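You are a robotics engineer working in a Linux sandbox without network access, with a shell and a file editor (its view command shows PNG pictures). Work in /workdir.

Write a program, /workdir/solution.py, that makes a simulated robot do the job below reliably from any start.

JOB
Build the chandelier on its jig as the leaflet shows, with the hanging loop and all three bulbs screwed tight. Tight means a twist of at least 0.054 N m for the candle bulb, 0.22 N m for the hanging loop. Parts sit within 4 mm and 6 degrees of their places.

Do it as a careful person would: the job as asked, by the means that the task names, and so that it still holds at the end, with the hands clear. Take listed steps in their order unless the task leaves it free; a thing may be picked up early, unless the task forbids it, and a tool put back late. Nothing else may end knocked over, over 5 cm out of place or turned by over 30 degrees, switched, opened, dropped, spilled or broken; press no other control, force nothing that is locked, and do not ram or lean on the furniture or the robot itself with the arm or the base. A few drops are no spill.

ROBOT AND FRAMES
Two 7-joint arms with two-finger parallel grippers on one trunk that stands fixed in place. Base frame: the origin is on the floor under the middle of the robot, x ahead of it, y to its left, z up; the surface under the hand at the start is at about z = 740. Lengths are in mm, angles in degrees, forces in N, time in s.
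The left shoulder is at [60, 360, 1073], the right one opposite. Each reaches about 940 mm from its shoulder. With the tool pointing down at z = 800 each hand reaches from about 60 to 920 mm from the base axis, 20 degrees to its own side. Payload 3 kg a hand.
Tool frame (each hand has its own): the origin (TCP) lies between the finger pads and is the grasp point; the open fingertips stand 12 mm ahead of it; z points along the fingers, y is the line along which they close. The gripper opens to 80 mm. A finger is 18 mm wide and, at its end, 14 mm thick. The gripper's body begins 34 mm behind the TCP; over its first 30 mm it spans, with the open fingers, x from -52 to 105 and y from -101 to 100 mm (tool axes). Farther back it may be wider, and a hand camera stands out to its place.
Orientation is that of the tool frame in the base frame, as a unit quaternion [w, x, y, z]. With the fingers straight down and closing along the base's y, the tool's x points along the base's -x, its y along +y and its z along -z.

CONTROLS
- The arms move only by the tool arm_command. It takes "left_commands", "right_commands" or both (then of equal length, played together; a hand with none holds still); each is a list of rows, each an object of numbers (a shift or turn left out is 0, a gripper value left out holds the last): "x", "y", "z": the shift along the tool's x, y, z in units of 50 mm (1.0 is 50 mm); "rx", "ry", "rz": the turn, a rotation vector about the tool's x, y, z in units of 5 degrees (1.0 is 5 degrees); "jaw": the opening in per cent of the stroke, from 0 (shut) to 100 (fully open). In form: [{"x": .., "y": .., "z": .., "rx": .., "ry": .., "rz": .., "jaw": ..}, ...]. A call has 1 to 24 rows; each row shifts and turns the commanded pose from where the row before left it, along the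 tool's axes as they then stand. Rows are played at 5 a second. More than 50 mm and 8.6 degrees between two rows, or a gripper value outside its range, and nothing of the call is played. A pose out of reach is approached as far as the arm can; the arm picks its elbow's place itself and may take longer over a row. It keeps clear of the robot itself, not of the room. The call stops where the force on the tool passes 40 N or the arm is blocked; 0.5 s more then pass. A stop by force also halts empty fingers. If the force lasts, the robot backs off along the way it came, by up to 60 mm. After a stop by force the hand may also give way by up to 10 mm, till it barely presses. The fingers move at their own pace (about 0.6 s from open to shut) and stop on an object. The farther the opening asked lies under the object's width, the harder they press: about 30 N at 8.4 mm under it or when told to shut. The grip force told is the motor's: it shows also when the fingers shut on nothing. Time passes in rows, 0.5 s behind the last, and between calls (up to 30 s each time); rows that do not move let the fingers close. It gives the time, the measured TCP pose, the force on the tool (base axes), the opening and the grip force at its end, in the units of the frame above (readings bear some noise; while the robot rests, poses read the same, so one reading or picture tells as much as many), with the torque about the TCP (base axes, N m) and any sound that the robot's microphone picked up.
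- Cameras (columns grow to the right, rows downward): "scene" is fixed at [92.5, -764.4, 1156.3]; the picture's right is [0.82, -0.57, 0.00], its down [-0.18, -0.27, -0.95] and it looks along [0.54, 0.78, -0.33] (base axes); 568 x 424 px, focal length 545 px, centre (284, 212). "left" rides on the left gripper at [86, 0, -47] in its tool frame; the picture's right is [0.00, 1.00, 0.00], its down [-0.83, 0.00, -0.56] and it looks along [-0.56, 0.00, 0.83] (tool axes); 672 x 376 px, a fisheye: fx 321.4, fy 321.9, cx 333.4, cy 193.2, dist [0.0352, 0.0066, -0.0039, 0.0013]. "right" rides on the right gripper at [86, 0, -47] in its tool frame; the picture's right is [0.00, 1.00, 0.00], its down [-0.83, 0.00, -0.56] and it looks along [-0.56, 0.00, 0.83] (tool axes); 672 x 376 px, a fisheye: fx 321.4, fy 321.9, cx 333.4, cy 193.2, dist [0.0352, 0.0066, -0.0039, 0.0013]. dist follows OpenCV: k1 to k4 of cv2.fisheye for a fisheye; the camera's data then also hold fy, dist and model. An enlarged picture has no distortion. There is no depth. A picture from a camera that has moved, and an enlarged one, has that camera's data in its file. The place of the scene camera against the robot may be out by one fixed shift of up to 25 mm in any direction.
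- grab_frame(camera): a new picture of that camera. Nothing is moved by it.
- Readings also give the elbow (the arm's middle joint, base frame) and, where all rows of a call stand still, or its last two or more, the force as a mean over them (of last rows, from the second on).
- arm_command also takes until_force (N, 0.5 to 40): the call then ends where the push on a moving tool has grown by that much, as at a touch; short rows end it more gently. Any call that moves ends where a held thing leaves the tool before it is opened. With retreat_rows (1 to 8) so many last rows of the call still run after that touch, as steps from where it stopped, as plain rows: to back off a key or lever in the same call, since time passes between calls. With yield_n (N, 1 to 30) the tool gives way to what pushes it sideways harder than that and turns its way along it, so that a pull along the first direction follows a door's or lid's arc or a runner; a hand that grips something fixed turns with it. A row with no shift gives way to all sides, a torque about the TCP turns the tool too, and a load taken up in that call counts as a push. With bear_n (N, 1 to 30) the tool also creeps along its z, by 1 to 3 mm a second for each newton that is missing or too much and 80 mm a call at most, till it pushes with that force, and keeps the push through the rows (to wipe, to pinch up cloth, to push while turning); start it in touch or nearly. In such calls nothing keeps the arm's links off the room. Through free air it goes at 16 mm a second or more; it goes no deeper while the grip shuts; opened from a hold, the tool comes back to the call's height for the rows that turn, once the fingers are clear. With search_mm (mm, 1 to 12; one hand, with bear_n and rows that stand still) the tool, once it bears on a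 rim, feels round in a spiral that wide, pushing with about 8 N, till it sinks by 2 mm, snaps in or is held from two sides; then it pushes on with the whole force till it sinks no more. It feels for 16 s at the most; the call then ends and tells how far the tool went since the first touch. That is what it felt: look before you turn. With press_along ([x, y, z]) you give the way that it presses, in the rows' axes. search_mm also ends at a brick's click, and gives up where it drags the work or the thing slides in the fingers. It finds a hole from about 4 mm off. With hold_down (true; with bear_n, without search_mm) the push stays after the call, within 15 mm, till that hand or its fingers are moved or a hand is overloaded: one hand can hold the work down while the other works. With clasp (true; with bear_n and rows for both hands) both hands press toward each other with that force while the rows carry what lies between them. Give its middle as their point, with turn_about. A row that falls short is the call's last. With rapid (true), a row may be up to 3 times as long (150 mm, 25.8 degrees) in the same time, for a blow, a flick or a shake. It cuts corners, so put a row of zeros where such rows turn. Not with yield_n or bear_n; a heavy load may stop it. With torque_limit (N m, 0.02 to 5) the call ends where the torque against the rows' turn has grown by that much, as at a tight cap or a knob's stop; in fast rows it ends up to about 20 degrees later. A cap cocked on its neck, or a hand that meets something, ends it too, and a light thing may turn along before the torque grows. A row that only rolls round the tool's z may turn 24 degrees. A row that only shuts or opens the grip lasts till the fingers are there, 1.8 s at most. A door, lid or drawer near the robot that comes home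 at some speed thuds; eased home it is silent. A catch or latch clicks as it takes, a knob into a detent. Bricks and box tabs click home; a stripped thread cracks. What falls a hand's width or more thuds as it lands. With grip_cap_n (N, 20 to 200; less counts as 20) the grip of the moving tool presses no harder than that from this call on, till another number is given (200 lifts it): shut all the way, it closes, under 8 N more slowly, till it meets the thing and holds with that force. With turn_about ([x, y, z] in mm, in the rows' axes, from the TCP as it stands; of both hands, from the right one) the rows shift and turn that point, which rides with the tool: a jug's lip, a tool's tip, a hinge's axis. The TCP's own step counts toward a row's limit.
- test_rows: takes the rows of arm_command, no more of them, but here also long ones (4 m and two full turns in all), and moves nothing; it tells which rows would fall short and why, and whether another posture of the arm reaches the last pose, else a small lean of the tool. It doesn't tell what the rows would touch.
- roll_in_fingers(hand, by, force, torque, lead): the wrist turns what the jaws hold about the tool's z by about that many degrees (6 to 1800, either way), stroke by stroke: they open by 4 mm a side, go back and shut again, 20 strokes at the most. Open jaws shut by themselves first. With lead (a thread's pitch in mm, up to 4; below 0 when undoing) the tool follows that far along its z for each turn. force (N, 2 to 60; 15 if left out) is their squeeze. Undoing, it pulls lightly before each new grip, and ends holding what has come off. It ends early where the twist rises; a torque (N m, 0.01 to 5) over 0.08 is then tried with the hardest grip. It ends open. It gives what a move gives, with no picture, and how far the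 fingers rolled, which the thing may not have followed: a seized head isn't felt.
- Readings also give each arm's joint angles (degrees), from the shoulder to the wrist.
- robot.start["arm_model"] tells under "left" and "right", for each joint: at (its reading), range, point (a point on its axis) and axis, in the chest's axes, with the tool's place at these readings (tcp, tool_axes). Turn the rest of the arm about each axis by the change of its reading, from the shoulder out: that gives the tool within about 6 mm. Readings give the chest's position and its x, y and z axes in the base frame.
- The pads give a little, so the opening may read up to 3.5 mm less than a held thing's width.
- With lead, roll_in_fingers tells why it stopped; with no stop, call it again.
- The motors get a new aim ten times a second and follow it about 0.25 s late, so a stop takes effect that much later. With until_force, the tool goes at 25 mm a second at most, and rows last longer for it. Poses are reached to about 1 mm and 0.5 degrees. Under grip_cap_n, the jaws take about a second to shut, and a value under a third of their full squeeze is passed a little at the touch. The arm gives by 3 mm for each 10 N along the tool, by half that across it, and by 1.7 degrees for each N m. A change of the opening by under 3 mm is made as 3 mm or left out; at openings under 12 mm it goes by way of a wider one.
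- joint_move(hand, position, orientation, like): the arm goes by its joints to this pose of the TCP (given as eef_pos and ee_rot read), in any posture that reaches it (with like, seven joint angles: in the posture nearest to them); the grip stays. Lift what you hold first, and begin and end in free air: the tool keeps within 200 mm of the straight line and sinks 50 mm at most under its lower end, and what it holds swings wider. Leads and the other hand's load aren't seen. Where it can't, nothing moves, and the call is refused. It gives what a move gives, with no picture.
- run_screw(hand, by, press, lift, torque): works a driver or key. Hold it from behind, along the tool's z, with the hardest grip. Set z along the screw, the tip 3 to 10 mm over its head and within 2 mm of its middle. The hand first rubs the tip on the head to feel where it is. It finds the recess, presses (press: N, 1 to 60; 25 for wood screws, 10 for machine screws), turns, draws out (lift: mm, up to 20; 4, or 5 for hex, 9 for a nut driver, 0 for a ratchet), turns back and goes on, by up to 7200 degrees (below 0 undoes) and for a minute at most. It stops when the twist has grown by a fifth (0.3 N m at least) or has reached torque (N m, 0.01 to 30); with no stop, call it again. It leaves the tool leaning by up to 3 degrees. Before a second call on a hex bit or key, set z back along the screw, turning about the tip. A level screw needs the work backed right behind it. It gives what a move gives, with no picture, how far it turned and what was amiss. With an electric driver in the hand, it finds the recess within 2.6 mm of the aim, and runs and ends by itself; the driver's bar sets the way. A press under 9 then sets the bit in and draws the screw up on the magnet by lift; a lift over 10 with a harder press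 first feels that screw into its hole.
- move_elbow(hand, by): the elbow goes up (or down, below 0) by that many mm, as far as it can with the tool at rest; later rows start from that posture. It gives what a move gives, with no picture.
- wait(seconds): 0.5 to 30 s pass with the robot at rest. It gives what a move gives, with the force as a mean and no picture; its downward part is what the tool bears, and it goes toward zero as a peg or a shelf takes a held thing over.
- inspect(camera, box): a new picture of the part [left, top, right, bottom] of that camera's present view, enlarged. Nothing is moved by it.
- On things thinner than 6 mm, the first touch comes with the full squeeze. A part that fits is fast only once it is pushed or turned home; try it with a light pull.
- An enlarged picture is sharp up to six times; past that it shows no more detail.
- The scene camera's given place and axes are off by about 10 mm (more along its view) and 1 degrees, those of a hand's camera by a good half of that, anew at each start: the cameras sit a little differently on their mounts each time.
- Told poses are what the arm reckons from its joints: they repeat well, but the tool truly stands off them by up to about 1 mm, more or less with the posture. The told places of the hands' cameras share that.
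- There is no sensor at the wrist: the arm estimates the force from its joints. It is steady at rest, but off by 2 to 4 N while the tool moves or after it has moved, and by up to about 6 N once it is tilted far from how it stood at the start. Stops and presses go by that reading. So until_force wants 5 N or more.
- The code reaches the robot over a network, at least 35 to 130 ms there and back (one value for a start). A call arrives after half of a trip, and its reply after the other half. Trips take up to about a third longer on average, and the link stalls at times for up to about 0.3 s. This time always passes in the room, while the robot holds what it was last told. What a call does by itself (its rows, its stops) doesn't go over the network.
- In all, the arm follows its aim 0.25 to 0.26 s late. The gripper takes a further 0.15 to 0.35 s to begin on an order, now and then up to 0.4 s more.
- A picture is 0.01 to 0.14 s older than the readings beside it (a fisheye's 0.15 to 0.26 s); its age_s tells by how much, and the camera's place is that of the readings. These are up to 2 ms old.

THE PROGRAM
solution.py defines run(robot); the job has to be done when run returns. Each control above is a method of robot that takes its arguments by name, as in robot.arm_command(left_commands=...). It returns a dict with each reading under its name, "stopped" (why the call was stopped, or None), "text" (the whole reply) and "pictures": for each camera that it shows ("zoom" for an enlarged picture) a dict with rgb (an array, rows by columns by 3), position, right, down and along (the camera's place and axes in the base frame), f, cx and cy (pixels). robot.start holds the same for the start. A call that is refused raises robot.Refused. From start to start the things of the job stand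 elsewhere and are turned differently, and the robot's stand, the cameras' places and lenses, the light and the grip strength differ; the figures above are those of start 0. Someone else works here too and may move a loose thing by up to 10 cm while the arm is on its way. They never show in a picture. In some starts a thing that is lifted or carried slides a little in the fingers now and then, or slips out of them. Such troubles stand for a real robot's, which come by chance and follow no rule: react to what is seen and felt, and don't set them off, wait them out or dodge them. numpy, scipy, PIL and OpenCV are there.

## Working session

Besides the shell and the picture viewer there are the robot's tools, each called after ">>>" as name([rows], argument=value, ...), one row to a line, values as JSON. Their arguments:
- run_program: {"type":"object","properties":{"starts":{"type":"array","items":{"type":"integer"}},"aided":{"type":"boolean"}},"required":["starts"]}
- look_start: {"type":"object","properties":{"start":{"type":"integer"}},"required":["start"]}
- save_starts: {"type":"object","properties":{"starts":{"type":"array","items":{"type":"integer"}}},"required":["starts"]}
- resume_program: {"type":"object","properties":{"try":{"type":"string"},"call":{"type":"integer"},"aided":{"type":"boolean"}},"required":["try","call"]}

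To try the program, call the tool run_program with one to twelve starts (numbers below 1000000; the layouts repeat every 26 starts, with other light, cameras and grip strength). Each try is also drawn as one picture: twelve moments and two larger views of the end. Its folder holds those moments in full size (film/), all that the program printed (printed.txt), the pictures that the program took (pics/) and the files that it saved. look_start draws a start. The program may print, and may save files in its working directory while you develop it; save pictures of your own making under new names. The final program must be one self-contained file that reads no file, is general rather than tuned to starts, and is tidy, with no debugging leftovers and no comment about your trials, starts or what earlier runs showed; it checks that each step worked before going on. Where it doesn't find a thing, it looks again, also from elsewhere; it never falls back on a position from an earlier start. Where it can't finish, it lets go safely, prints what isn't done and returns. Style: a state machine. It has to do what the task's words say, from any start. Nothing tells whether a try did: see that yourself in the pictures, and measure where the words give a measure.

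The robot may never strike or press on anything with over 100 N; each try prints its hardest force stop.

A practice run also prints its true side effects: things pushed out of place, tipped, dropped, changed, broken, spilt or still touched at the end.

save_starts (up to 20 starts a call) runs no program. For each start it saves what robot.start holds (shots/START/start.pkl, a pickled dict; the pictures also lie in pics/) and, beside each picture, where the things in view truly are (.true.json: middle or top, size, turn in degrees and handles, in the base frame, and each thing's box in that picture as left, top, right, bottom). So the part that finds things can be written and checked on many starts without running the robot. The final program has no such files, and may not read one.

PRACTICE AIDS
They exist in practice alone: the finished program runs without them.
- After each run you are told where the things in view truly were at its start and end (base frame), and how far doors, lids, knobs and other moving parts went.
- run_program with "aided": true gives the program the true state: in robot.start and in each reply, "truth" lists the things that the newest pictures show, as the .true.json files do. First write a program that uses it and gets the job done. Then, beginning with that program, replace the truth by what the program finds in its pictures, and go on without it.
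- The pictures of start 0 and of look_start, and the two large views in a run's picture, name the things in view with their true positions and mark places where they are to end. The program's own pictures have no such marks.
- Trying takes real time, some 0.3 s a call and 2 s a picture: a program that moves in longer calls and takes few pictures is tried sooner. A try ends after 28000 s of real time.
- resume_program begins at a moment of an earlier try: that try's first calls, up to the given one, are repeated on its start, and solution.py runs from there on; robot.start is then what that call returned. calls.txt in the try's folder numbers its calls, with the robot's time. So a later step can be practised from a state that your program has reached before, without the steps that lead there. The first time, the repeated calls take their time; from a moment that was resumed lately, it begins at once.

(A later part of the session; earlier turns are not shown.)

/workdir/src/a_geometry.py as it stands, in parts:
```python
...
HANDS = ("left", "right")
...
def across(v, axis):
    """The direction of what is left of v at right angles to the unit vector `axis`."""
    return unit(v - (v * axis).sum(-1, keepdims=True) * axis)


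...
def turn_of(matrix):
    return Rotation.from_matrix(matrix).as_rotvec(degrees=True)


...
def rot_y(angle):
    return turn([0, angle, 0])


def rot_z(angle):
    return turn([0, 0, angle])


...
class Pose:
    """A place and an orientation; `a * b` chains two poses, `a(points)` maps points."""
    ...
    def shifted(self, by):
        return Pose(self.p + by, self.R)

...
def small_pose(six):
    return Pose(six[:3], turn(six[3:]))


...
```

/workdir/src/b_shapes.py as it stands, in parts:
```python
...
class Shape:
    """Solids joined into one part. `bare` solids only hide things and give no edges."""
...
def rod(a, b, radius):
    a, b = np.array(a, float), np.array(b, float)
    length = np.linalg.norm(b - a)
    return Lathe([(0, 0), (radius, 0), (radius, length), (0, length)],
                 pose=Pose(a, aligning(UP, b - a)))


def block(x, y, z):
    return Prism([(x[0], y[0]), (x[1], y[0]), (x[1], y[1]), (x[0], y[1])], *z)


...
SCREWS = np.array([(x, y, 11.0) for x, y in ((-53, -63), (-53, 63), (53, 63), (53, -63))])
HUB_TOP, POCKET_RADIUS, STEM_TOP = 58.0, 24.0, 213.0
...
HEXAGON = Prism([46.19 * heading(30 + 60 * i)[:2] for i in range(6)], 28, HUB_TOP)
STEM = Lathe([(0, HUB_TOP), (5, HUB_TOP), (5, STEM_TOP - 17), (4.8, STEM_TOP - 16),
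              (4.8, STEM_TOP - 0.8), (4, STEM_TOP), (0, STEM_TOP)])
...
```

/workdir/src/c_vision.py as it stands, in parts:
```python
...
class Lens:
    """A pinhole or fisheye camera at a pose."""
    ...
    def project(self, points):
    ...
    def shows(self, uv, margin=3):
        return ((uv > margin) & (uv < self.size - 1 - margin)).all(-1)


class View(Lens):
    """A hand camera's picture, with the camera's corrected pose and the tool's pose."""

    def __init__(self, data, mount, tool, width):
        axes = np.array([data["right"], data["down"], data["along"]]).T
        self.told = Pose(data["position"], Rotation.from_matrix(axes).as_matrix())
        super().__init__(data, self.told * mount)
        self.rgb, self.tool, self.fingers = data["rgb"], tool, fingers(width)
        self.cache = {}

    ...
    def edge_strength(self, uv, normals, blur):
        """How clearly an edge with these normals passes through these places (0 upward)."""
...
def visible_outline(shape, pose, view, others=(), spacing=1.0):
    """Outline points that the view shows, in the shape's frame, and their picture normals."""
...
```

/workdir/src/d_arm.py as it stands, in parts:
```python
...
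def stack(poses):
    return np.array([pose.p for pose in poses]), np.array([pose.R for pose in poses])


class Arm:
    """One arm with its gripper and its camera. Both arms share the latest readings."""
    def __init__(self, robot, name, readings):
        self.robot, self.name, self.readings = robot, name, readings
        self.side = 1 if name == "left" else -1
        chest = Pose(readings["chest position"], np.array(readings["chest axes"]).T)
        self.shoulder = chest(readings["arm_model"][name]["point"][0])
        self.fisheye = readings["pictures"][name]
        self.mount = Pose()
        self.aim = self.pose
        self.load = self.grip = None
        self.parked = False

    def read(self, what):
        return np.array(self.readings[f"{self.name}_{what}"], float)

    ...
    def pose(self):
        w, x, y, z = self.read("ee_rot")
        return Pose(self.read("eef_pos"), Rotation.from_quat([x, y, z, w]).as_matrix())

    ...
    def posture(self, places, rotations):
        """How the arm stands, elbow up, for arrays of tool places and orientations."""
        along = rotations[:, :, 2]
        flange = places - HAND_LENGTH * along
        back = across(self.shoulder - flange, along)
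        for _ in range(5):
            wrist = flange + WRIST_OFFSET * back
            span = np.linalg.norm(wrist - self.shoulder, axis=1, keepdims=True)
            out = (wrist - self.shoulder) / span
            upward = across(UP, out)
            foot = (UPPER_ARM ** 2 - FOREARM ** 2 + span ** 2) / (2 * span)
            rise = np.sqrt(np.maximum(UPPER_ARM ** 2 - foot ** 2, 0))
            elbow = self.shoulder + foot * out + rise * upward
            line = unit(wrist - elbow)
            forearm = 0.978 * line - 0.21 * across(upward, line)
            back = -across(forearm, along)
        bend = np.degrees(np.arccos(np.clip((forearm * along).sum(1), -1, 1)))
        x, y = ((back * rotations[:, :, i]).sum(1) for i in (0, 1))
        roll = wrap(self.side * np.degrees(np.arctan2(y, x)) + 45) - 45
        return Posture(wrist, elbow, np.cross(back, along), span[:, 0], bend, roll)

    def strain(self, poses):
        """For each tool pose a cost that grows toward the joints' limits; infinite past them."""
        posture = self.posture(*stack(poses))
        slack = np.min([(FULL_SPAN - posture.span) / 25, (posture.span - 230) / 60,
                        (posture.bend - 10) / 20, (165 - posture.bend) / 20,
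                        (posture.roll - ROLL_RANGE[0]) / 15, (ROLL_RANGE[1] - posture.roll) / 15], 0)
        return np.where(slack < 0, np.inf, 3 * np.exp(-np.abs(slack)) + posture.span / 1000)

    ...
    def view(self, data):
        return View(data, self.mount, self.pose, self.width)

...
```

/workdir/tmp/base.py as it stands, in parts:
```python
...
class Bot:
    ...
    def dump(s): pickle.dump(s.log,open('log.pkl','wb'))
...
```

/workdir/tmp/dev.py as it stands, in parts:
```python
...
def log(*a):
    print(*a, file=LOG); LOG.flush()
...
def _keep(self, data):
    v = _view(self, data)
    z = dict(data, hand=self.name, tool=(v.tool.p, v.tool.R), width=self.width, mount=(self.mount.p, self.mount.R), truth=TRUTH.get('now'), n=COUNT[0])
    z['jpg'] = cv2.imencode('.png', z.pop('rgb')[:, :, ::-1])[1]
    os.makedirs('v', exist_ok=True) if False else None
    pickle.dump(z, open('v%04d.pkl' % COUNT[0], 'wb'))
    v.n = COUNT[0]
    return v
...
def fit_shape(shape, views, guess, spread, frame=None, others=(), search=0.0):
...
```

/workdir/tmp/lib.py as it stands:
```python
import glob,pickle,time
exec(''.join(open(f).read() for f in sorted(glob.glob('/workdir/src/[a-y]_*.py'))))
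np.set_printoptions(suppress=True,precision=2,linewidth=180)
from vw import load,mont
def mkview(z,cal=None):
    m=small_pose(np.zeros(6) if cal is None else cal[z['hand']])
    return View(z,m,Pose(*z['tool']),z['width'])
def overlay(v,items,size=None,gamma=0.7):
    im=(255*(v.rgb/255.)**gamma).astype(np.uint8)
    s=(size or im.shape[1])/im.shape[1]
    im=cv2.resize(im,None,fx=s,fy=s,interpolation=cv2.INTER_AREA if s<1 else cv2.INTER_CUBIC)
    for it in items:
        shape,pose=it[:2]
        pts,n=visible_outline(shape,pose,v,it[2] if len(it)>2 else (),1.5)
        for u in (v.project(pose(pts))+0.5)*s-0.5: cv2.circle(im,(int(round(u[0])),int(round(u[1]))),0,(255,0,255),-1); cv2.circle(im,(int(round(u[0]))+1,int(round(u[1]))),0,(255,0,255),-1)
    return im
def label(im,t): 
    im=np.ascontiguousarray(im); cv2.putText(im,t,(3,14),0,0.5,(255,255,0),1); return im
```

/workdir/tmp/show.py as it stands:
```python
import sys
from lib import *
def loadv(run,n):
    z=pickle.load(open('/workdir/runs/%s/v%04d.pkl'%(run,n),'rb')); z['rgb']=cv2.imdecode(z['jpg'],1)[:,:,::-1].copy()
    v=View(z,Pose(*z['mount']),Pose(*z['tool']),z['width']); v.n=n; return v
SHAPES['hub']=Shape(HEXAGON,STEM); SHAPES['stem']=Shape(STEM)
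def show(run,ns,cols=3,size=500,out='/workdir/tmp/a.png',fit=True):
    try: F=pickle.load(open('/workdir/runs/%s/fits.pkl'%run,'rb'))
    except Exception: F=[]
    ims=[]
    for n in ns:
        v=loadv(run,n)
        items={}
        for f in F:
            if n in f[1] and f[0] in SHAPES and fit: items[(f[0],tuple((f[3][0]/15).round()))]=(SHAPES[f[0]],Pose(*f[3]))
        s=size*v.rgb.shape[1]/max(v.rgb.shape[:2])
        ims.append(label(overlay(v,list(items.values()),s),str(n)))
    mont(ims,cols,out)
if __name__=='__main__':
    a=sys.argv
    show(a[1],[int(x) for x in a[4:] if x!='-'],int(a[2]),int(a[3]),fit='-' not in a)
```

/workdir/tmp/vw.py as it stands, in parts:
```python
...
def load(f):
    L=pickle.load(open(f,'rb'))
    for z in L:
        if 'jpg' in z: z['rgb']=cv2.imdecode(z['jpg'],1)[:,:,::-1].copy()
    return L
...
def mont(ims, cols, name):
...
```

View /workdir/tmp/a.png

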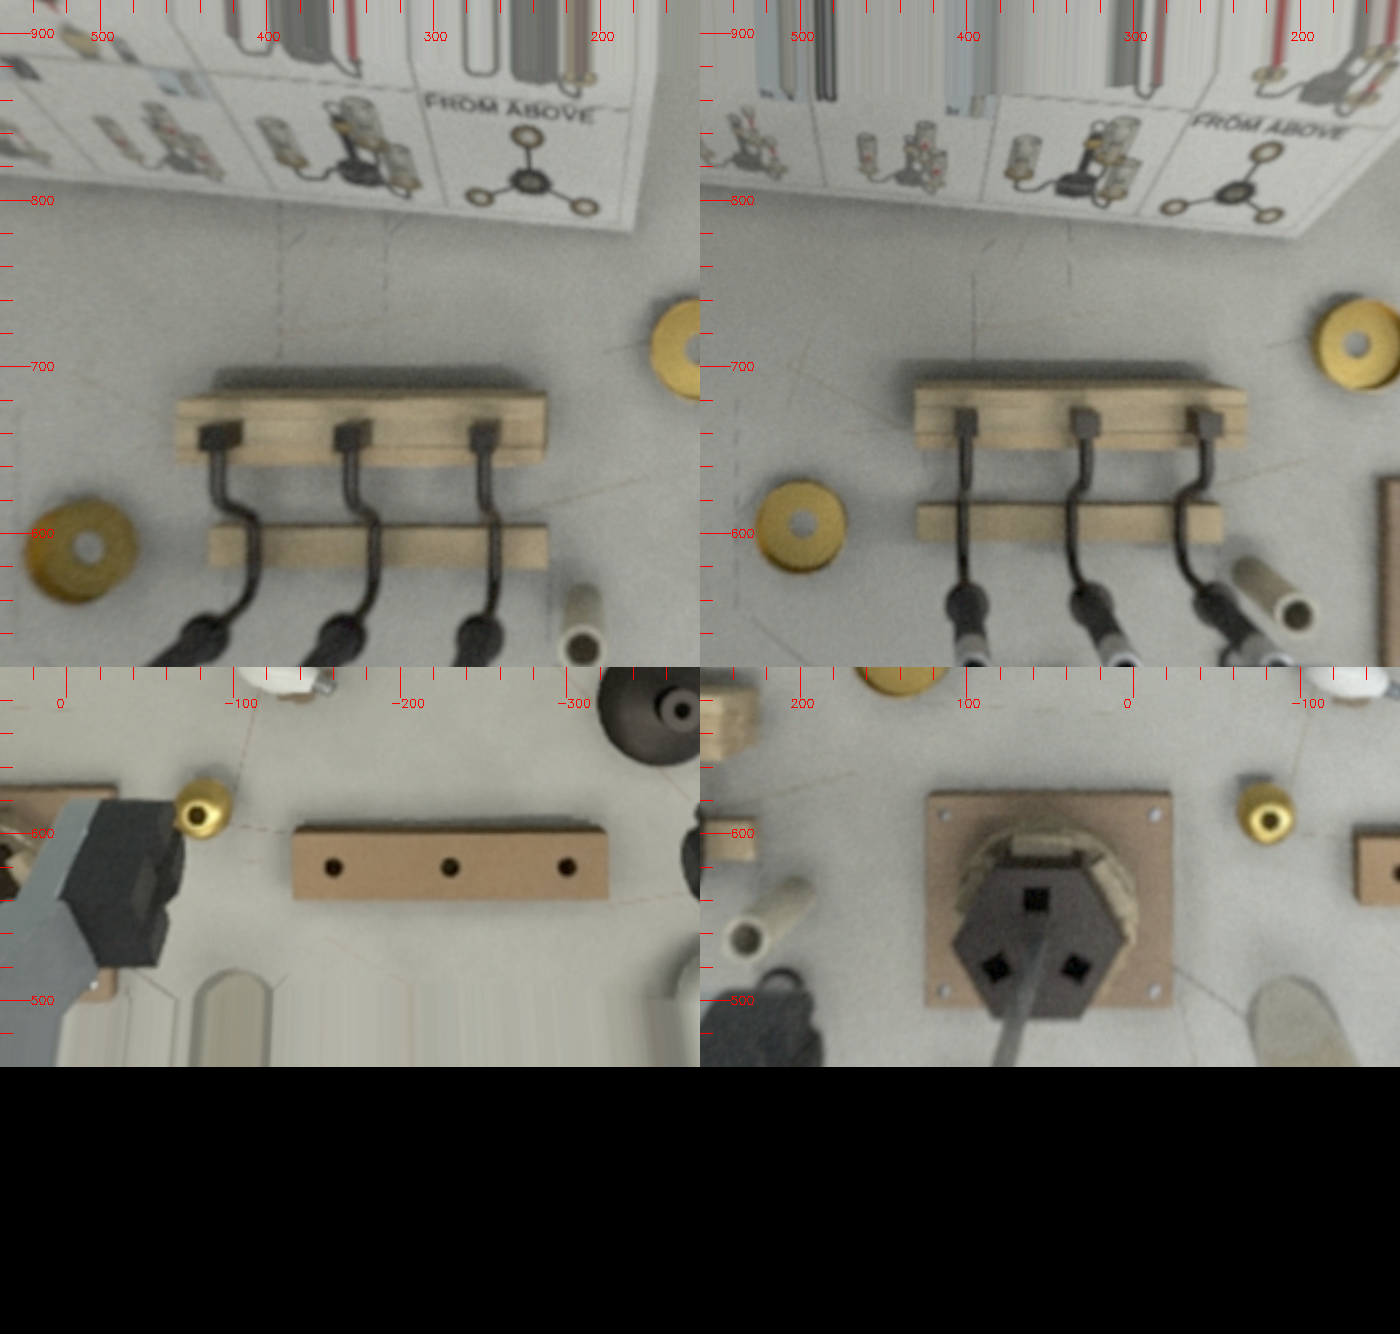

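View /workdir/tmp/b.png

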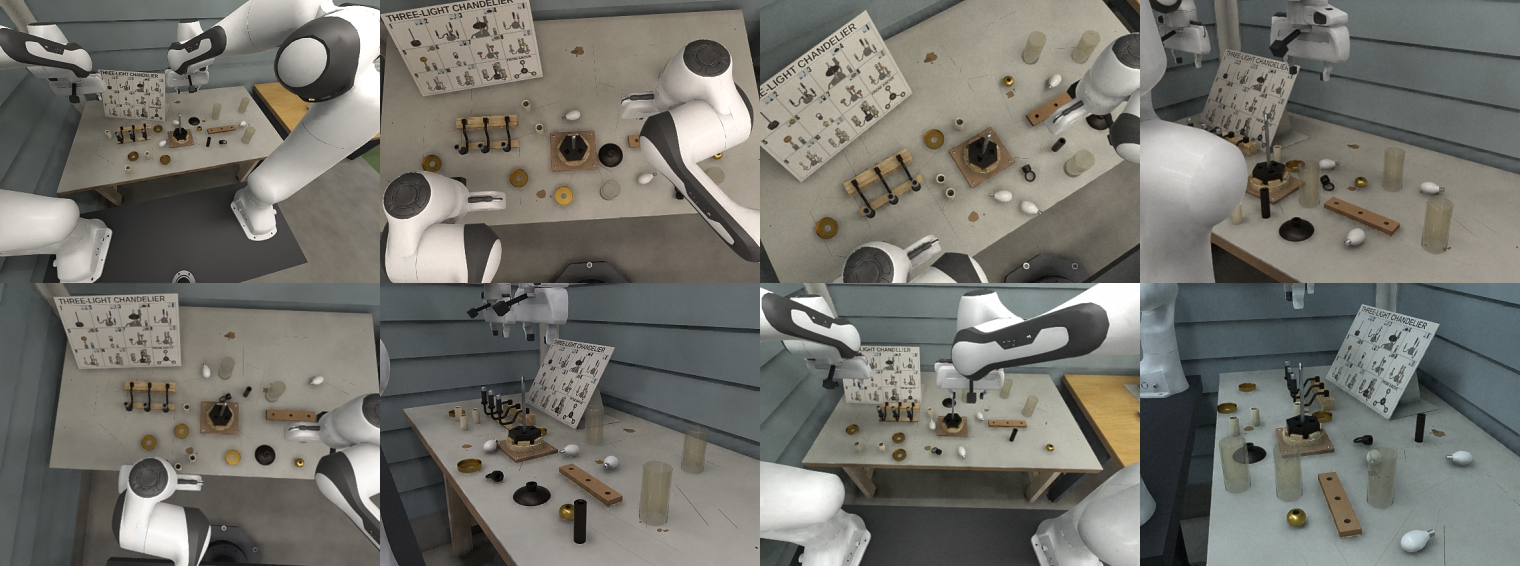

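```bash
cd /workdir/tmp && python3 - <<'E'
from lib import *
for s,pts in ((0,[(318,204),(366,91),(277,77),None]),(21,[(1412-1140,425-283),(1440-1140,321-283),(1356-1140,305-283),(1327-1140,392-283)]),(10,[(181,367-283),(179,294-283),(55,292-283),(79,366-283)]),(3,[(543-380,77),(528-380,-3),None,(418-380,97)])):
    z=pickle.load(open('../shots/%d/start.pkl'%s,'rb'))['pictures']['scene']; k=1 if s==0 else 568/380
    R=np.array([z['right'],z['down'],z['along']]).T; ln=Lens(z,Pose(z['position'],R))
    def f(x):
        P=Pose((x[0],x[1],740),rot_z(x[2])@rot_y(x[3])); C=P([(0,0,0),(0,0,x[4]),(0,x[5],x[4]),(0,x[5],0)])
        return np.concatenate([ln.project(c)-np.array(p)*k for c,p in zip(C,pts) if p is not None])
    r=least_squares(f,[800,180,0,25,280,380]); print(s,r.x,r.fun.std())
E
```

```text
0 [882.73 232.94  -4.04  26.67 296.18 430.79] 3.32431418040315e-14
21 [ 765.63 -131.98   28.74   20.97  291.26  333.14] 2.897439924149515
10 [944.83 270.95   2.39  29.64 305.41 420.98] 0.297907513894829
3 [928.45 145.04   6.35   3.67 409.1  435.56] 2.2553533963596326e-14
```

```bash
cd /workdir/tmp && cat opt.py && python3 - <<'E'
from lib import *
L=load('../runs/008_start0/log.pkl'); cal=pickle.load(open('cal0.pkl','rb'))
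V=[mkview(z,cal) for z in L if z['name']=='cal']
plate=Shape(block((-64,64),(-74,74),(0,10)),*(rod((x,y,10),(x,y,11.5),4) for x,y,_ in SCREWS),HEXAGON,STEM,bare=(rod((0,0,10),(0,0,42),56),))
f=fit_shape(plate,V[:5],Pose((560,50,740)),[2,2,2,.3,.3,1]); print(f.pose.p,f.score)
mont([overlay(v,[(plate,f.pose)],760) for v in V[:4]],2,'a.png')
E
```

```text
from lib import *
def refine(make,x0,groups,steps=6,sx=0.15):
    """groups: list of [views, pose, spread, frame, others]; alternates pose fits and a joint GN step"""
    x=np.array(x0,float)
    for it in range(steps):
        s=make(x); rows=[];gaps=[];ws=[]; n=len(x); G=len(groups); sc=[]
        for gi,g in enumerate(groups):
            f=fit_shape(s,g[0],g[1],g[2],None,g[3] if len(g)>3 else ()); g[1]=f.pose; sc.append(f.score)
            for v in g[0]:
                pts,nr=visible_outline(s,f.pose,v,g[3] if len(g)>3 else (),0.7); uv=v.project(f.pose(pts))
                gap,w=nearest_edges(v,uv,nr,9 if it<steps//2 else 4)
                J=np.zeros((len(uv),n+6*G))
                from scipy.spatial import cKDTree
                for k in range(n):
                    xx=x.copy(); xx[k]+=sx
                    p2,_=make(xx).outline(f.pose.inverse()(v.pose.p),0.1); d,i=cKDTree(p2).query(pts)
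                    J[:,k]=((v.project(f.pose(p2[i]))-uv)*nr).sum(1)/sx*(d<0.6)
                for k in range(6):
                    e=np.zeros(6); e[k]=0.01; fr=Pose(f.pose.p); P=fr*small_pose(e)*fr.inverse()*f.pose
                    J[:,n+6*gi+k]=((v.project(P(pts))-uv)*nr).sum(1)/0.01
                rows.append(J); gaps.append(gap); ws.append(w)
        J,gp,w=map(np.concatenate,(rows,gaps,ws))
        pri=np.r_[np.full(n,1.0),np.concatenate([np.maximum(g[2],1e-3) for g in groups])]**-2.; st=np.zeros(J.shape[1])
        for _ in range(5):
            ww=0.1*w/(1+((gp-J@st)/(3 if it<steps//2 else 1.5))**2)**2; st=np.linalg.solve(J.T@(J*ww[:,None])+np.diag(pri),J.T@(gp*ww))
        x+=st[:n]
        for gi,g in enumerate(groups):
            fr=Pose(g[1].p); g[1]=fr*small_pose(st[n+6*gi:n+6*gi+6])*fr.inverse()*g[1]
    print('x',x,'scores',np.array(sc),[g[1].p for g in groups])
    return x
[557.65  50.38 741.99] 0.46485837583761735
```

View /workdir/tmp/a.png

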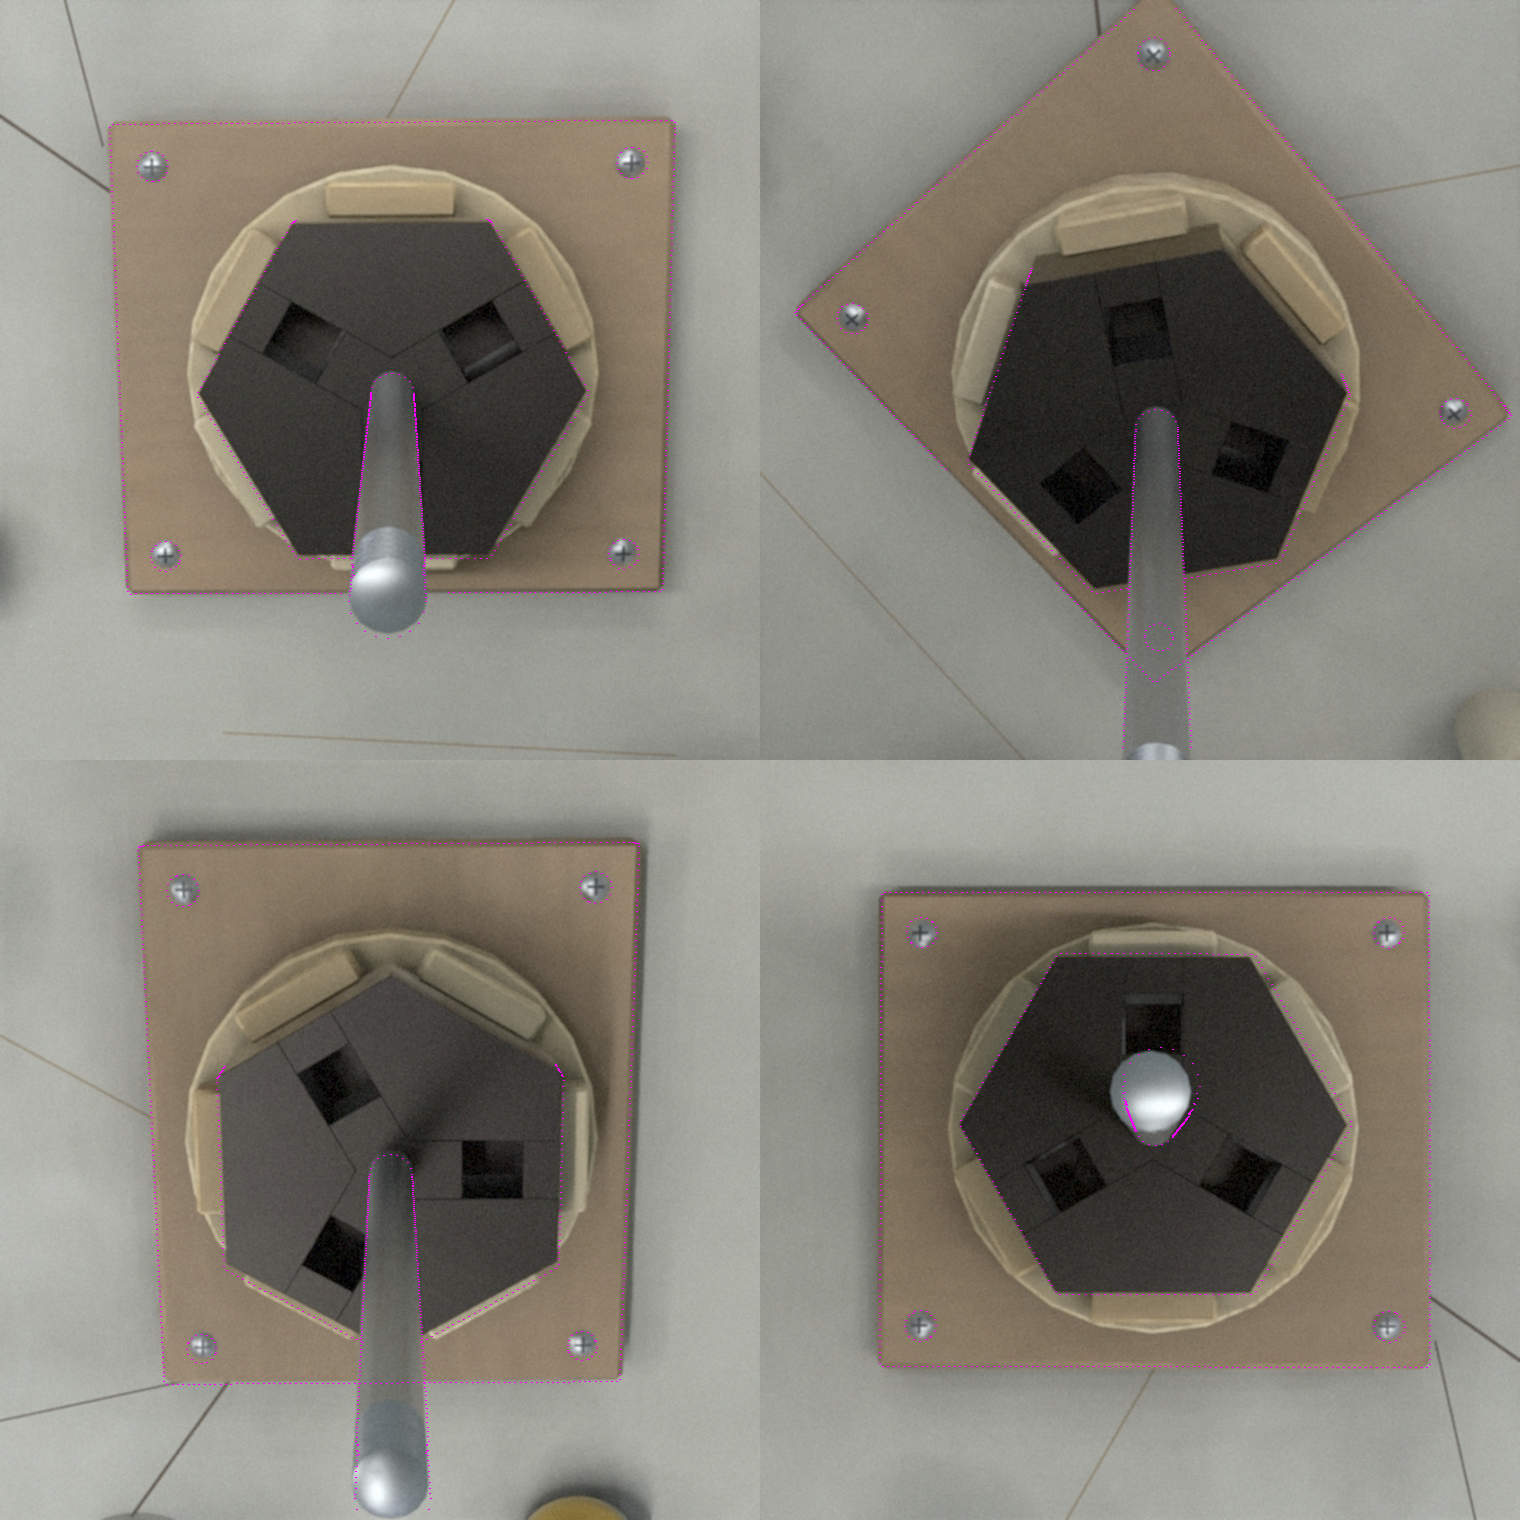

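```bash
cd /workdir/tmp && cat > cal3.py <<'E'
from lib import *
JIG=Shape(block((-64,64),(-74,74),(0,12)),HEXAGON,STEM,bare=(rod((0,0,10),(0,0,27),50),))
HUB=Shape(HEXAGON,STEM,bare=(rod((0,0,0),(0,0,40),50),))
SCR=Shape(*(rod((x,y,11.5),(x,y,12.5),4) for x,y,_ in SCREWS),bare=(HEXAGON,STEM))
CORN=np.c_[HEXAGON.polygon,np.full(6,HUB_TOP)]
def calib(views,guess,shape,marks):
    mount=Pose(); pose=guess
    for rnd in range(3):
        obs=[];sc=[]
        for v in views:
            v.pose=v.told*mount
            if rnd==0: f=fit_shape(JIG,[v],pose,[12,12,12,2,2,2],search=25); m=np.vstack([CORN,SCREWS])
            else: f=fit_shape(shape,[v],pose,[2,2,2,.5,.5,.5]); m=marks
            obs.append(v.project(f.pose(m))); sc.append(f.score)
        def res(x):
            out=[]
            for v,o in zip(views,obs):
                v.pose=v.told*mount*small_pose(x[:6]); out.append((v.project((pose*small_pose(x[6:]))(m))-o).ravel()*370/v.f)
            return np.r_[np.concatenate(out),x[9:11]*1.0]
        s=least_squares(res,np.zeros(12),loss='soft_l1',f_scale=0.3); mount=mount*small_pose(s.x[:6]); pose=pose*small_pose(s.x[6:])
        if rnd!=1: print('  ',rnd,mount.p,turn_of(mount.R),pose.p,turn_of(pose.R),'rms %.3f'%s.fun.std(),np.array(sc))
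A=load('../runs/007_start0/log.pkl');B=load('../runs/008_start0/log.pkl');C=load('../runs/007_start13/log.pkl')
print(pickle.load(open('cal0.pkl','rb')))
for h in HANDS:
  for nm,L,g in (('A',A,(565,45,740)),('B',B,(565,45,740)),('C',C,(510,0,740))):
    V=[mkview(z) for z in L if z['name']=='cal' and z['hand']==h]
    print(h,nm,len(V)); t=time.time()
    calib(V,Pose(g),HUB,np.vstack([CORN,[[0,0,130]]])); calib(V,Pose(g),SCR,SCREWS+[0,0,1]); 
print(time.time()-t)
E
python3 cal3.py | grep -v '^   0'
```

```text
{'left': array([ 0.29,  4.1 ,  5.3 ,  0.05, -0.5 ,  0.26]), 'right': array([-7.62,  0.71, -3.2 ,  0.54, -0.3 , -0.65])}
left A 7
   2 [0.99 3.29 4.71] [-0.09 -0.61  0.21] [557.81  50.41 739.17] [0.04 0.15 0.08] rms 0.189 [0.82 0.86 0.88 0.77 0.76 0.63 0.85]
   2 [0.69 2.81 4.58] [-0.18 -0.56  0.25] [557.59  50.29 740.09] [-0.05  0.31  0.02] rms 0.172 [0.66 0.72 0.69 0.71 0.7  0.68 0.69]
left B 5
   2 [1.19 3.91 4.93] [ 0.04 -0.63  0.27] [557.79  50.61 738.25] [0.08 0.16 0.02] rms 0.177 [0.85 0.8  0.77 0.89 0.64]
   2 [0.71 4.05 4.97] [ 0.04 -0.54  0.25] [557.66  50.52 739.7 ] [0.21 0.18 0.01] rms 0.145 [0.76 0.54 0.69 0.75 0.7 ]
left C 7
   2 [ 1.05  1.22 10.57] [0.67 0.74 0.45] [510.34   0.04 740.16] [-0.07  0.07 -0.06] rms 0.254 [0.85 0.87 0.9  0.81 0.78 0.67 0.84]
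   2 [ 0.8   0.15 10.26] [0.47 0.77 0.53] [510.32   0.01 739.98] [ 0.07  0.02 -0.14] rms 0.179 [0.74 0.73 0.74 0.72 0.75 0.77 0.75]
right A 7
   2 [-7.87  1.01 -3.84] [ 0.59 -0.25 -0.7 ] [559.57  49.61 738.45] [-0.01  0.14  0.11] rms 0.168 [0.89 0.83 0.91 0.9  0.79 0.78 0.84]
   2 [-8.08 -0.66 -3.82] [ 0.32 -0.22 -0.7 ] [559.52  49.52 739.24] [-0.02  0.14  0.08] rms 0.153 [0.72 0.74 0.76 0.74 0.77 0.73 0.77]
right B 5
   2 [-7.77  0.6  -4.34] [ 0.5  -0.26 -0.69] [559.7   49.68 738.56] [0.02 0.07 0.09] rms 0.062 [0.87 0.86 0.89 0.93 0.77]
   2 [-6.96 -1.32 -3.77] [ 0.22 -0.39 -0.66] [559.63  49.65 739.84] [-0.1  -0.18  0.04] rms 0.116 [0.69 0.6  0.72 0.74 0.66]
right C 7
   2 [ 2.14 -0.16  5.69] [-0.16 -0.44 -0.14] [509.33  -0.43 738.12] [-0.07  0.07 -0.04] rms 0.172 [0.88 0.84 0.91 0.89 0.8  0.77 0.79]
   2 [1.79 1.85 5.78] [ 0.15 -0.39 -0.14] [509.22  -0.46 737.98] [ 0.03  0.27 -0.05] rms 0.151 [0.7  0.75 0.75 0.73 0.75 0.75 0.76]
5.005042314529419
```

```bash
cd /workdir && python3 - <<'E'
import json,glob,numpy as np,pickle
np.set_printoptions(suppress=True,precision=0,linewidth=200)
rel={};J={}
for s in range(26):
    T={}
    for f in glob.glob('shots/%d/pics/*.true.json'%s):
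        for t in json.load(open(f))['things']: T[(t['name'],tuple(t['centre']))]=t
    arms=np.array([k[1] for k in T if k[0]=='chandelier arm']); j=arms.mean(0)[:2]-(57,280); J[s]=j
    if len(arms)!=3: print(s,len(arms))
    for k in T: rel.setdefault(k[0],[]).append(np.array(k[1][:2])-j)
for k,v in rel.items(): print(k,len(v),np.min(v,0),np.max(v,0))
print({s:tuple(int(x) for x in j) for s,j in J.items()}); pickle.dump(J,open('tmp/jigs.pkl','wb'))
E
python3 - <<'E'
import re
p='/workdir/src/c_vision.py'; s=open(p).read()
s=s.replace('''    def __init__(self, data, mount, tool, width):
        axes = np.array([data["right"], data["down"], data["along"]]).T
        self.told = Pose(data["position"], Rotation.from_matrix(axes).as_matrix())
''','''    def __init__(self, data, mount, tool, width, bias):
        axes = np.array([data["right"], data["down"], data["along"]]).T
        self.told = Pose(data["position"] - bias, Rotation.from_matrix(axes).as_matrix())
''')
s=s.rstrip('\n')+'''


def scan(shape, rests, places, views, step, others=()):
    """For each way of resting and each place, the share of the outline that lies on edges."""
    found, sought = np.zeros((2, len(rests), len(places)))
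    tiles = np.unique(places[:, :2] // (24 * step), axis=0, return_inverse=True)[1].ravel()
    for tile in np.unique(tiles):
        here = tiles == tile
        middle = places[here].mean(0)
        for view in views:
            if not view.shows(view.project(middle), -20 * step):
                continue
            pixel = np.linalg.norm(view.pose.p - middle) / view.f
            blur = max(1.2, round(step / pixel) * 0.6)
            for i, rest in enumerate(rests):
                points, normals = visible_outline(shape, rest.shifted(middle), view, others,
                                                  1.5 * step)
                if len(points) >= 6:
                    uv = view.project(rest(points) + places[here][:, None])
                    strength = view.edge_strength(uv, normals, blur) * view.shows(uv)
                    found[i, here] += (strength / (strength + 1.5)).sum(1) / pixel ** 2
                    sought[i, here] += len(points) / pixel ** 2
    return found / (sought + 0.1 * sought.max() + 1e-6)
'''
open(p,'w').write(s)
p='/workdir/src/d_arm.py'; s=open(p).read()
s=s.replace("self.mount = Pose()\n","self.mount, self.bias = Pose(), np.zeros(3)\n")
s=s.replace('Pose(self.read("eef_pos"), Rotation','Pose(self.read("eef_pos") - self.bias, Rotation')
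s=s.replace("View(data, self.mount, self.pose, self.width)","View(data, self.mount, self.pose, self.width, self.bias)")
s=s.replace('''        back = across(self.shoulder - flange, along)
        for _ in range(5):''','''        back = inward = across(self.shoulder - flange, along)
        for _ in range(5):''')
s=s.replace('''            back = -across(forearm, along)
        bend = np.degrees(np.arccos(np.clip((forearm * along).sum(1), -1, 1)))
''','''            steep = np.clip(8 * ((forearm * along).sum(1, keepdims=True) - 0.92), 0, None)
            back = across(steep * inward - forearm, along)
        bend = np.degrees(np.arctan2(-(forearm * back).sum(1), (forearm * along).sum(1)))
''')
s=s.replace("(posture.bend - 10) / 20","(posture.bend + 15) / 20")
open(p,'w').write(s)
for p in ('/workdir/tmp/lib.py',):
    s=open(p).read(); s=s.replace("Pose(*z['tool']),z['width'])","Pose(*z['tool']),z['width'],np.zeros(3))"); open(p,'w').write(s)
p='/workdir/tmp/show.py'; s=open(p).read(); s=s.replace("Pose(*z['tool']),z['width'])","Pose(*z['tool']),z['width'],z.get('bias',np.zeros(3)))"); open(p,'w').write(s)
p='/workdir/tmp/dev.py'; s=open(p).read(); s=s.replace("width=self.width,","width=self.width, bias=self.bias,"); open(p,'w').write(s)
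E
cd tmp; cat > t5.py <<'E'
from lib import *
J=pickle.load(open('jigs.pkl','rb'))
JIG=Shape(block((-64,64),(-74,74),(0,12)),HEXAGON,STEM,bare=(rod((0,0,10),(0,0,27),50),))
for s in range(26):
  st=pickle.load(open('../shots/%d/start.pkl'%s,'rb'))
  for h in ('right',):
    a=Arm(None,h,st); v=a.view(st['pictures'][h]); t=time.time()
    places=np.stack(np.meshgrid(np.arange(400,800,6.),np.arange(-250,250,6.),[740.]),-1).reshape(-1,3)
    rests=[Pose(R=rot_z(y)) for y in (-24,-16,-8,0,8,16,24)]
    S=scan(JIG,rests,places,[v],6); i,j=np.unravel_index(S.argmax(),S.shape)
    far=np.linalg.norm(places-places[j],axis=1)>40
    f=fit_shape(JIG,[v],rests[i].shifted(places[j]),[6,6,6,1,1,5],search=6)
    print(s,h,places[j][:2]-J[s],i,'%.2f %.2f'%(S.max(),S[:,far].max()),'fit %.2f'%f.score,v.project(np.r_[J[s],780]).round(),'%.1fs'%(time.time()-t))
E
python3 t5.py
```

```text
chandelier arm 78 [ 57. 210.] [ 57. 350.]
brass cup 78 [-194.  -77.] [177. 492.]
candle sleeve 78 [-203. -141.] [200. 480.]
glass shade 78 [-170. -492.] [295. 121.]
hub cover 26 [-149. -481.] [294.  22.]
stem column 26 [-186. -483.] [325. -14.]
brass collar 26 [-188. -493.] [261. -81.]
candle bulb 26 [-201. -443.] [276. 112.]
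{0: (560, 50), 1: (510, -100), 2: (560, -50), 3: (660, 50), 4: (610, 50), 5: (660, 0), 6: (610, 0), 7: (510, -100), 8: (610, 100), 9: (610, 100), 10: (710, 100), 11: (510, -100), 12: (510, -50), 13: (510, 0), 14: (560, -50), 15: (660, -50), 16: (660, -50), 17: (560, 0), 18: (610, -50), 19: (560, 50), 20: (560, 0), 21: (460, -150), 22: (560, 100), 23: (610, 0), 24: (610, -100), 25: (560, -50)}
0 right [ 8. 12.] 3 0.57 0.28 fit 0.79 [500. 128.] 1.6s
1 right [-14.   0.] 3 0.44 0.30 fit 0.83 [392.  21.] 1.3s
2 right [ 2. -2.] 3 0.47 0.30 fit 0.79 [508.  21.] 1.2s
3 right [ 4. -6.] 3 0.61 0.30 fit 0.79 [492.  81.] 1.0s
4 right [ -6. -12.] 3 0.53 0.29 fit 0.82 [496. 171.] 1.5s
5 right [ 4. 14.] 3 0.58 0.28 fit 0.79 [495. 164.] 1.3s
6 right [ 0. -4.] 3 0.54 0.24 fit 0.76 [401. 147.] 1.4s
7 right [ 4. -6.] 3 0.59 0.30 fit 0.78 [448.  67.] 1.4s
8 right [-6. -2.] 3 0.42 0.26 fit 0.81 [572.  51.] 1.0s
9 right [ 0. -8.] 3 0.52 0.28 fit 0.80 [497. 155.] 1.4s
10 right [ 2. -8.] 3 0.56 0.32 fit 0.77 [486. 171.] 1.3s
11 right [-8.  0.] 3 0.46 0.29 fit 0.84 [484.   1.] 1.2s
12 right [10. -2.] 3 0.51 0.31 fit 0.77 [492.  30.] 1.3s
13 right [-2.  2.] 3 0.61 0.28 fit 0.78 [421.  83.] 1.5s
14 right [ 8. -2.] 3 0.59 0.29 fit 0.82 [466. 122.] 1.5s
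15 right [-2.  4.] 3 0.55 0.27 fit 0.75 [478. 139.] 1.4s
16 right [-2. -2.] 3 0.57 0.26 fit 0.82 [449. 199.] 1.7s
17 right [ 2. -4.] 3 0.55 0.25 fit 0.78 [369. 198.] 2.0s
18 right [ 0. 10.] 3 0.55 0.29 fit 0.74 [541.  87.] 1.3s
19 right [2. 0.] 3 0.46 0.27 fit 0.80 [549.  16.] 1.0s
20 right [ -4. -10.] 3 0.55 0.39 fit 0.77 [422.  57.] 1.3s
21 right [-6. -4.] 3 0.56 0.28 fit 0.79 [439.  98.] 1.5s
22 right [ 2. -2.] 3 0.54 0.41 fit 0.79 [537.  71.] 1.5s
23 right [ 0. -4.] 3 0.56 0.28 fit 0.79 [429. 122.] 1.5s
24 right [0. 6.] 3 0.60 0.28 fit 0.83 [465. 111.] 1.3s
25 right [ 8. -2.] 3 0.48 0.31 fit 0.85 [547.  28.] 1.1s
```

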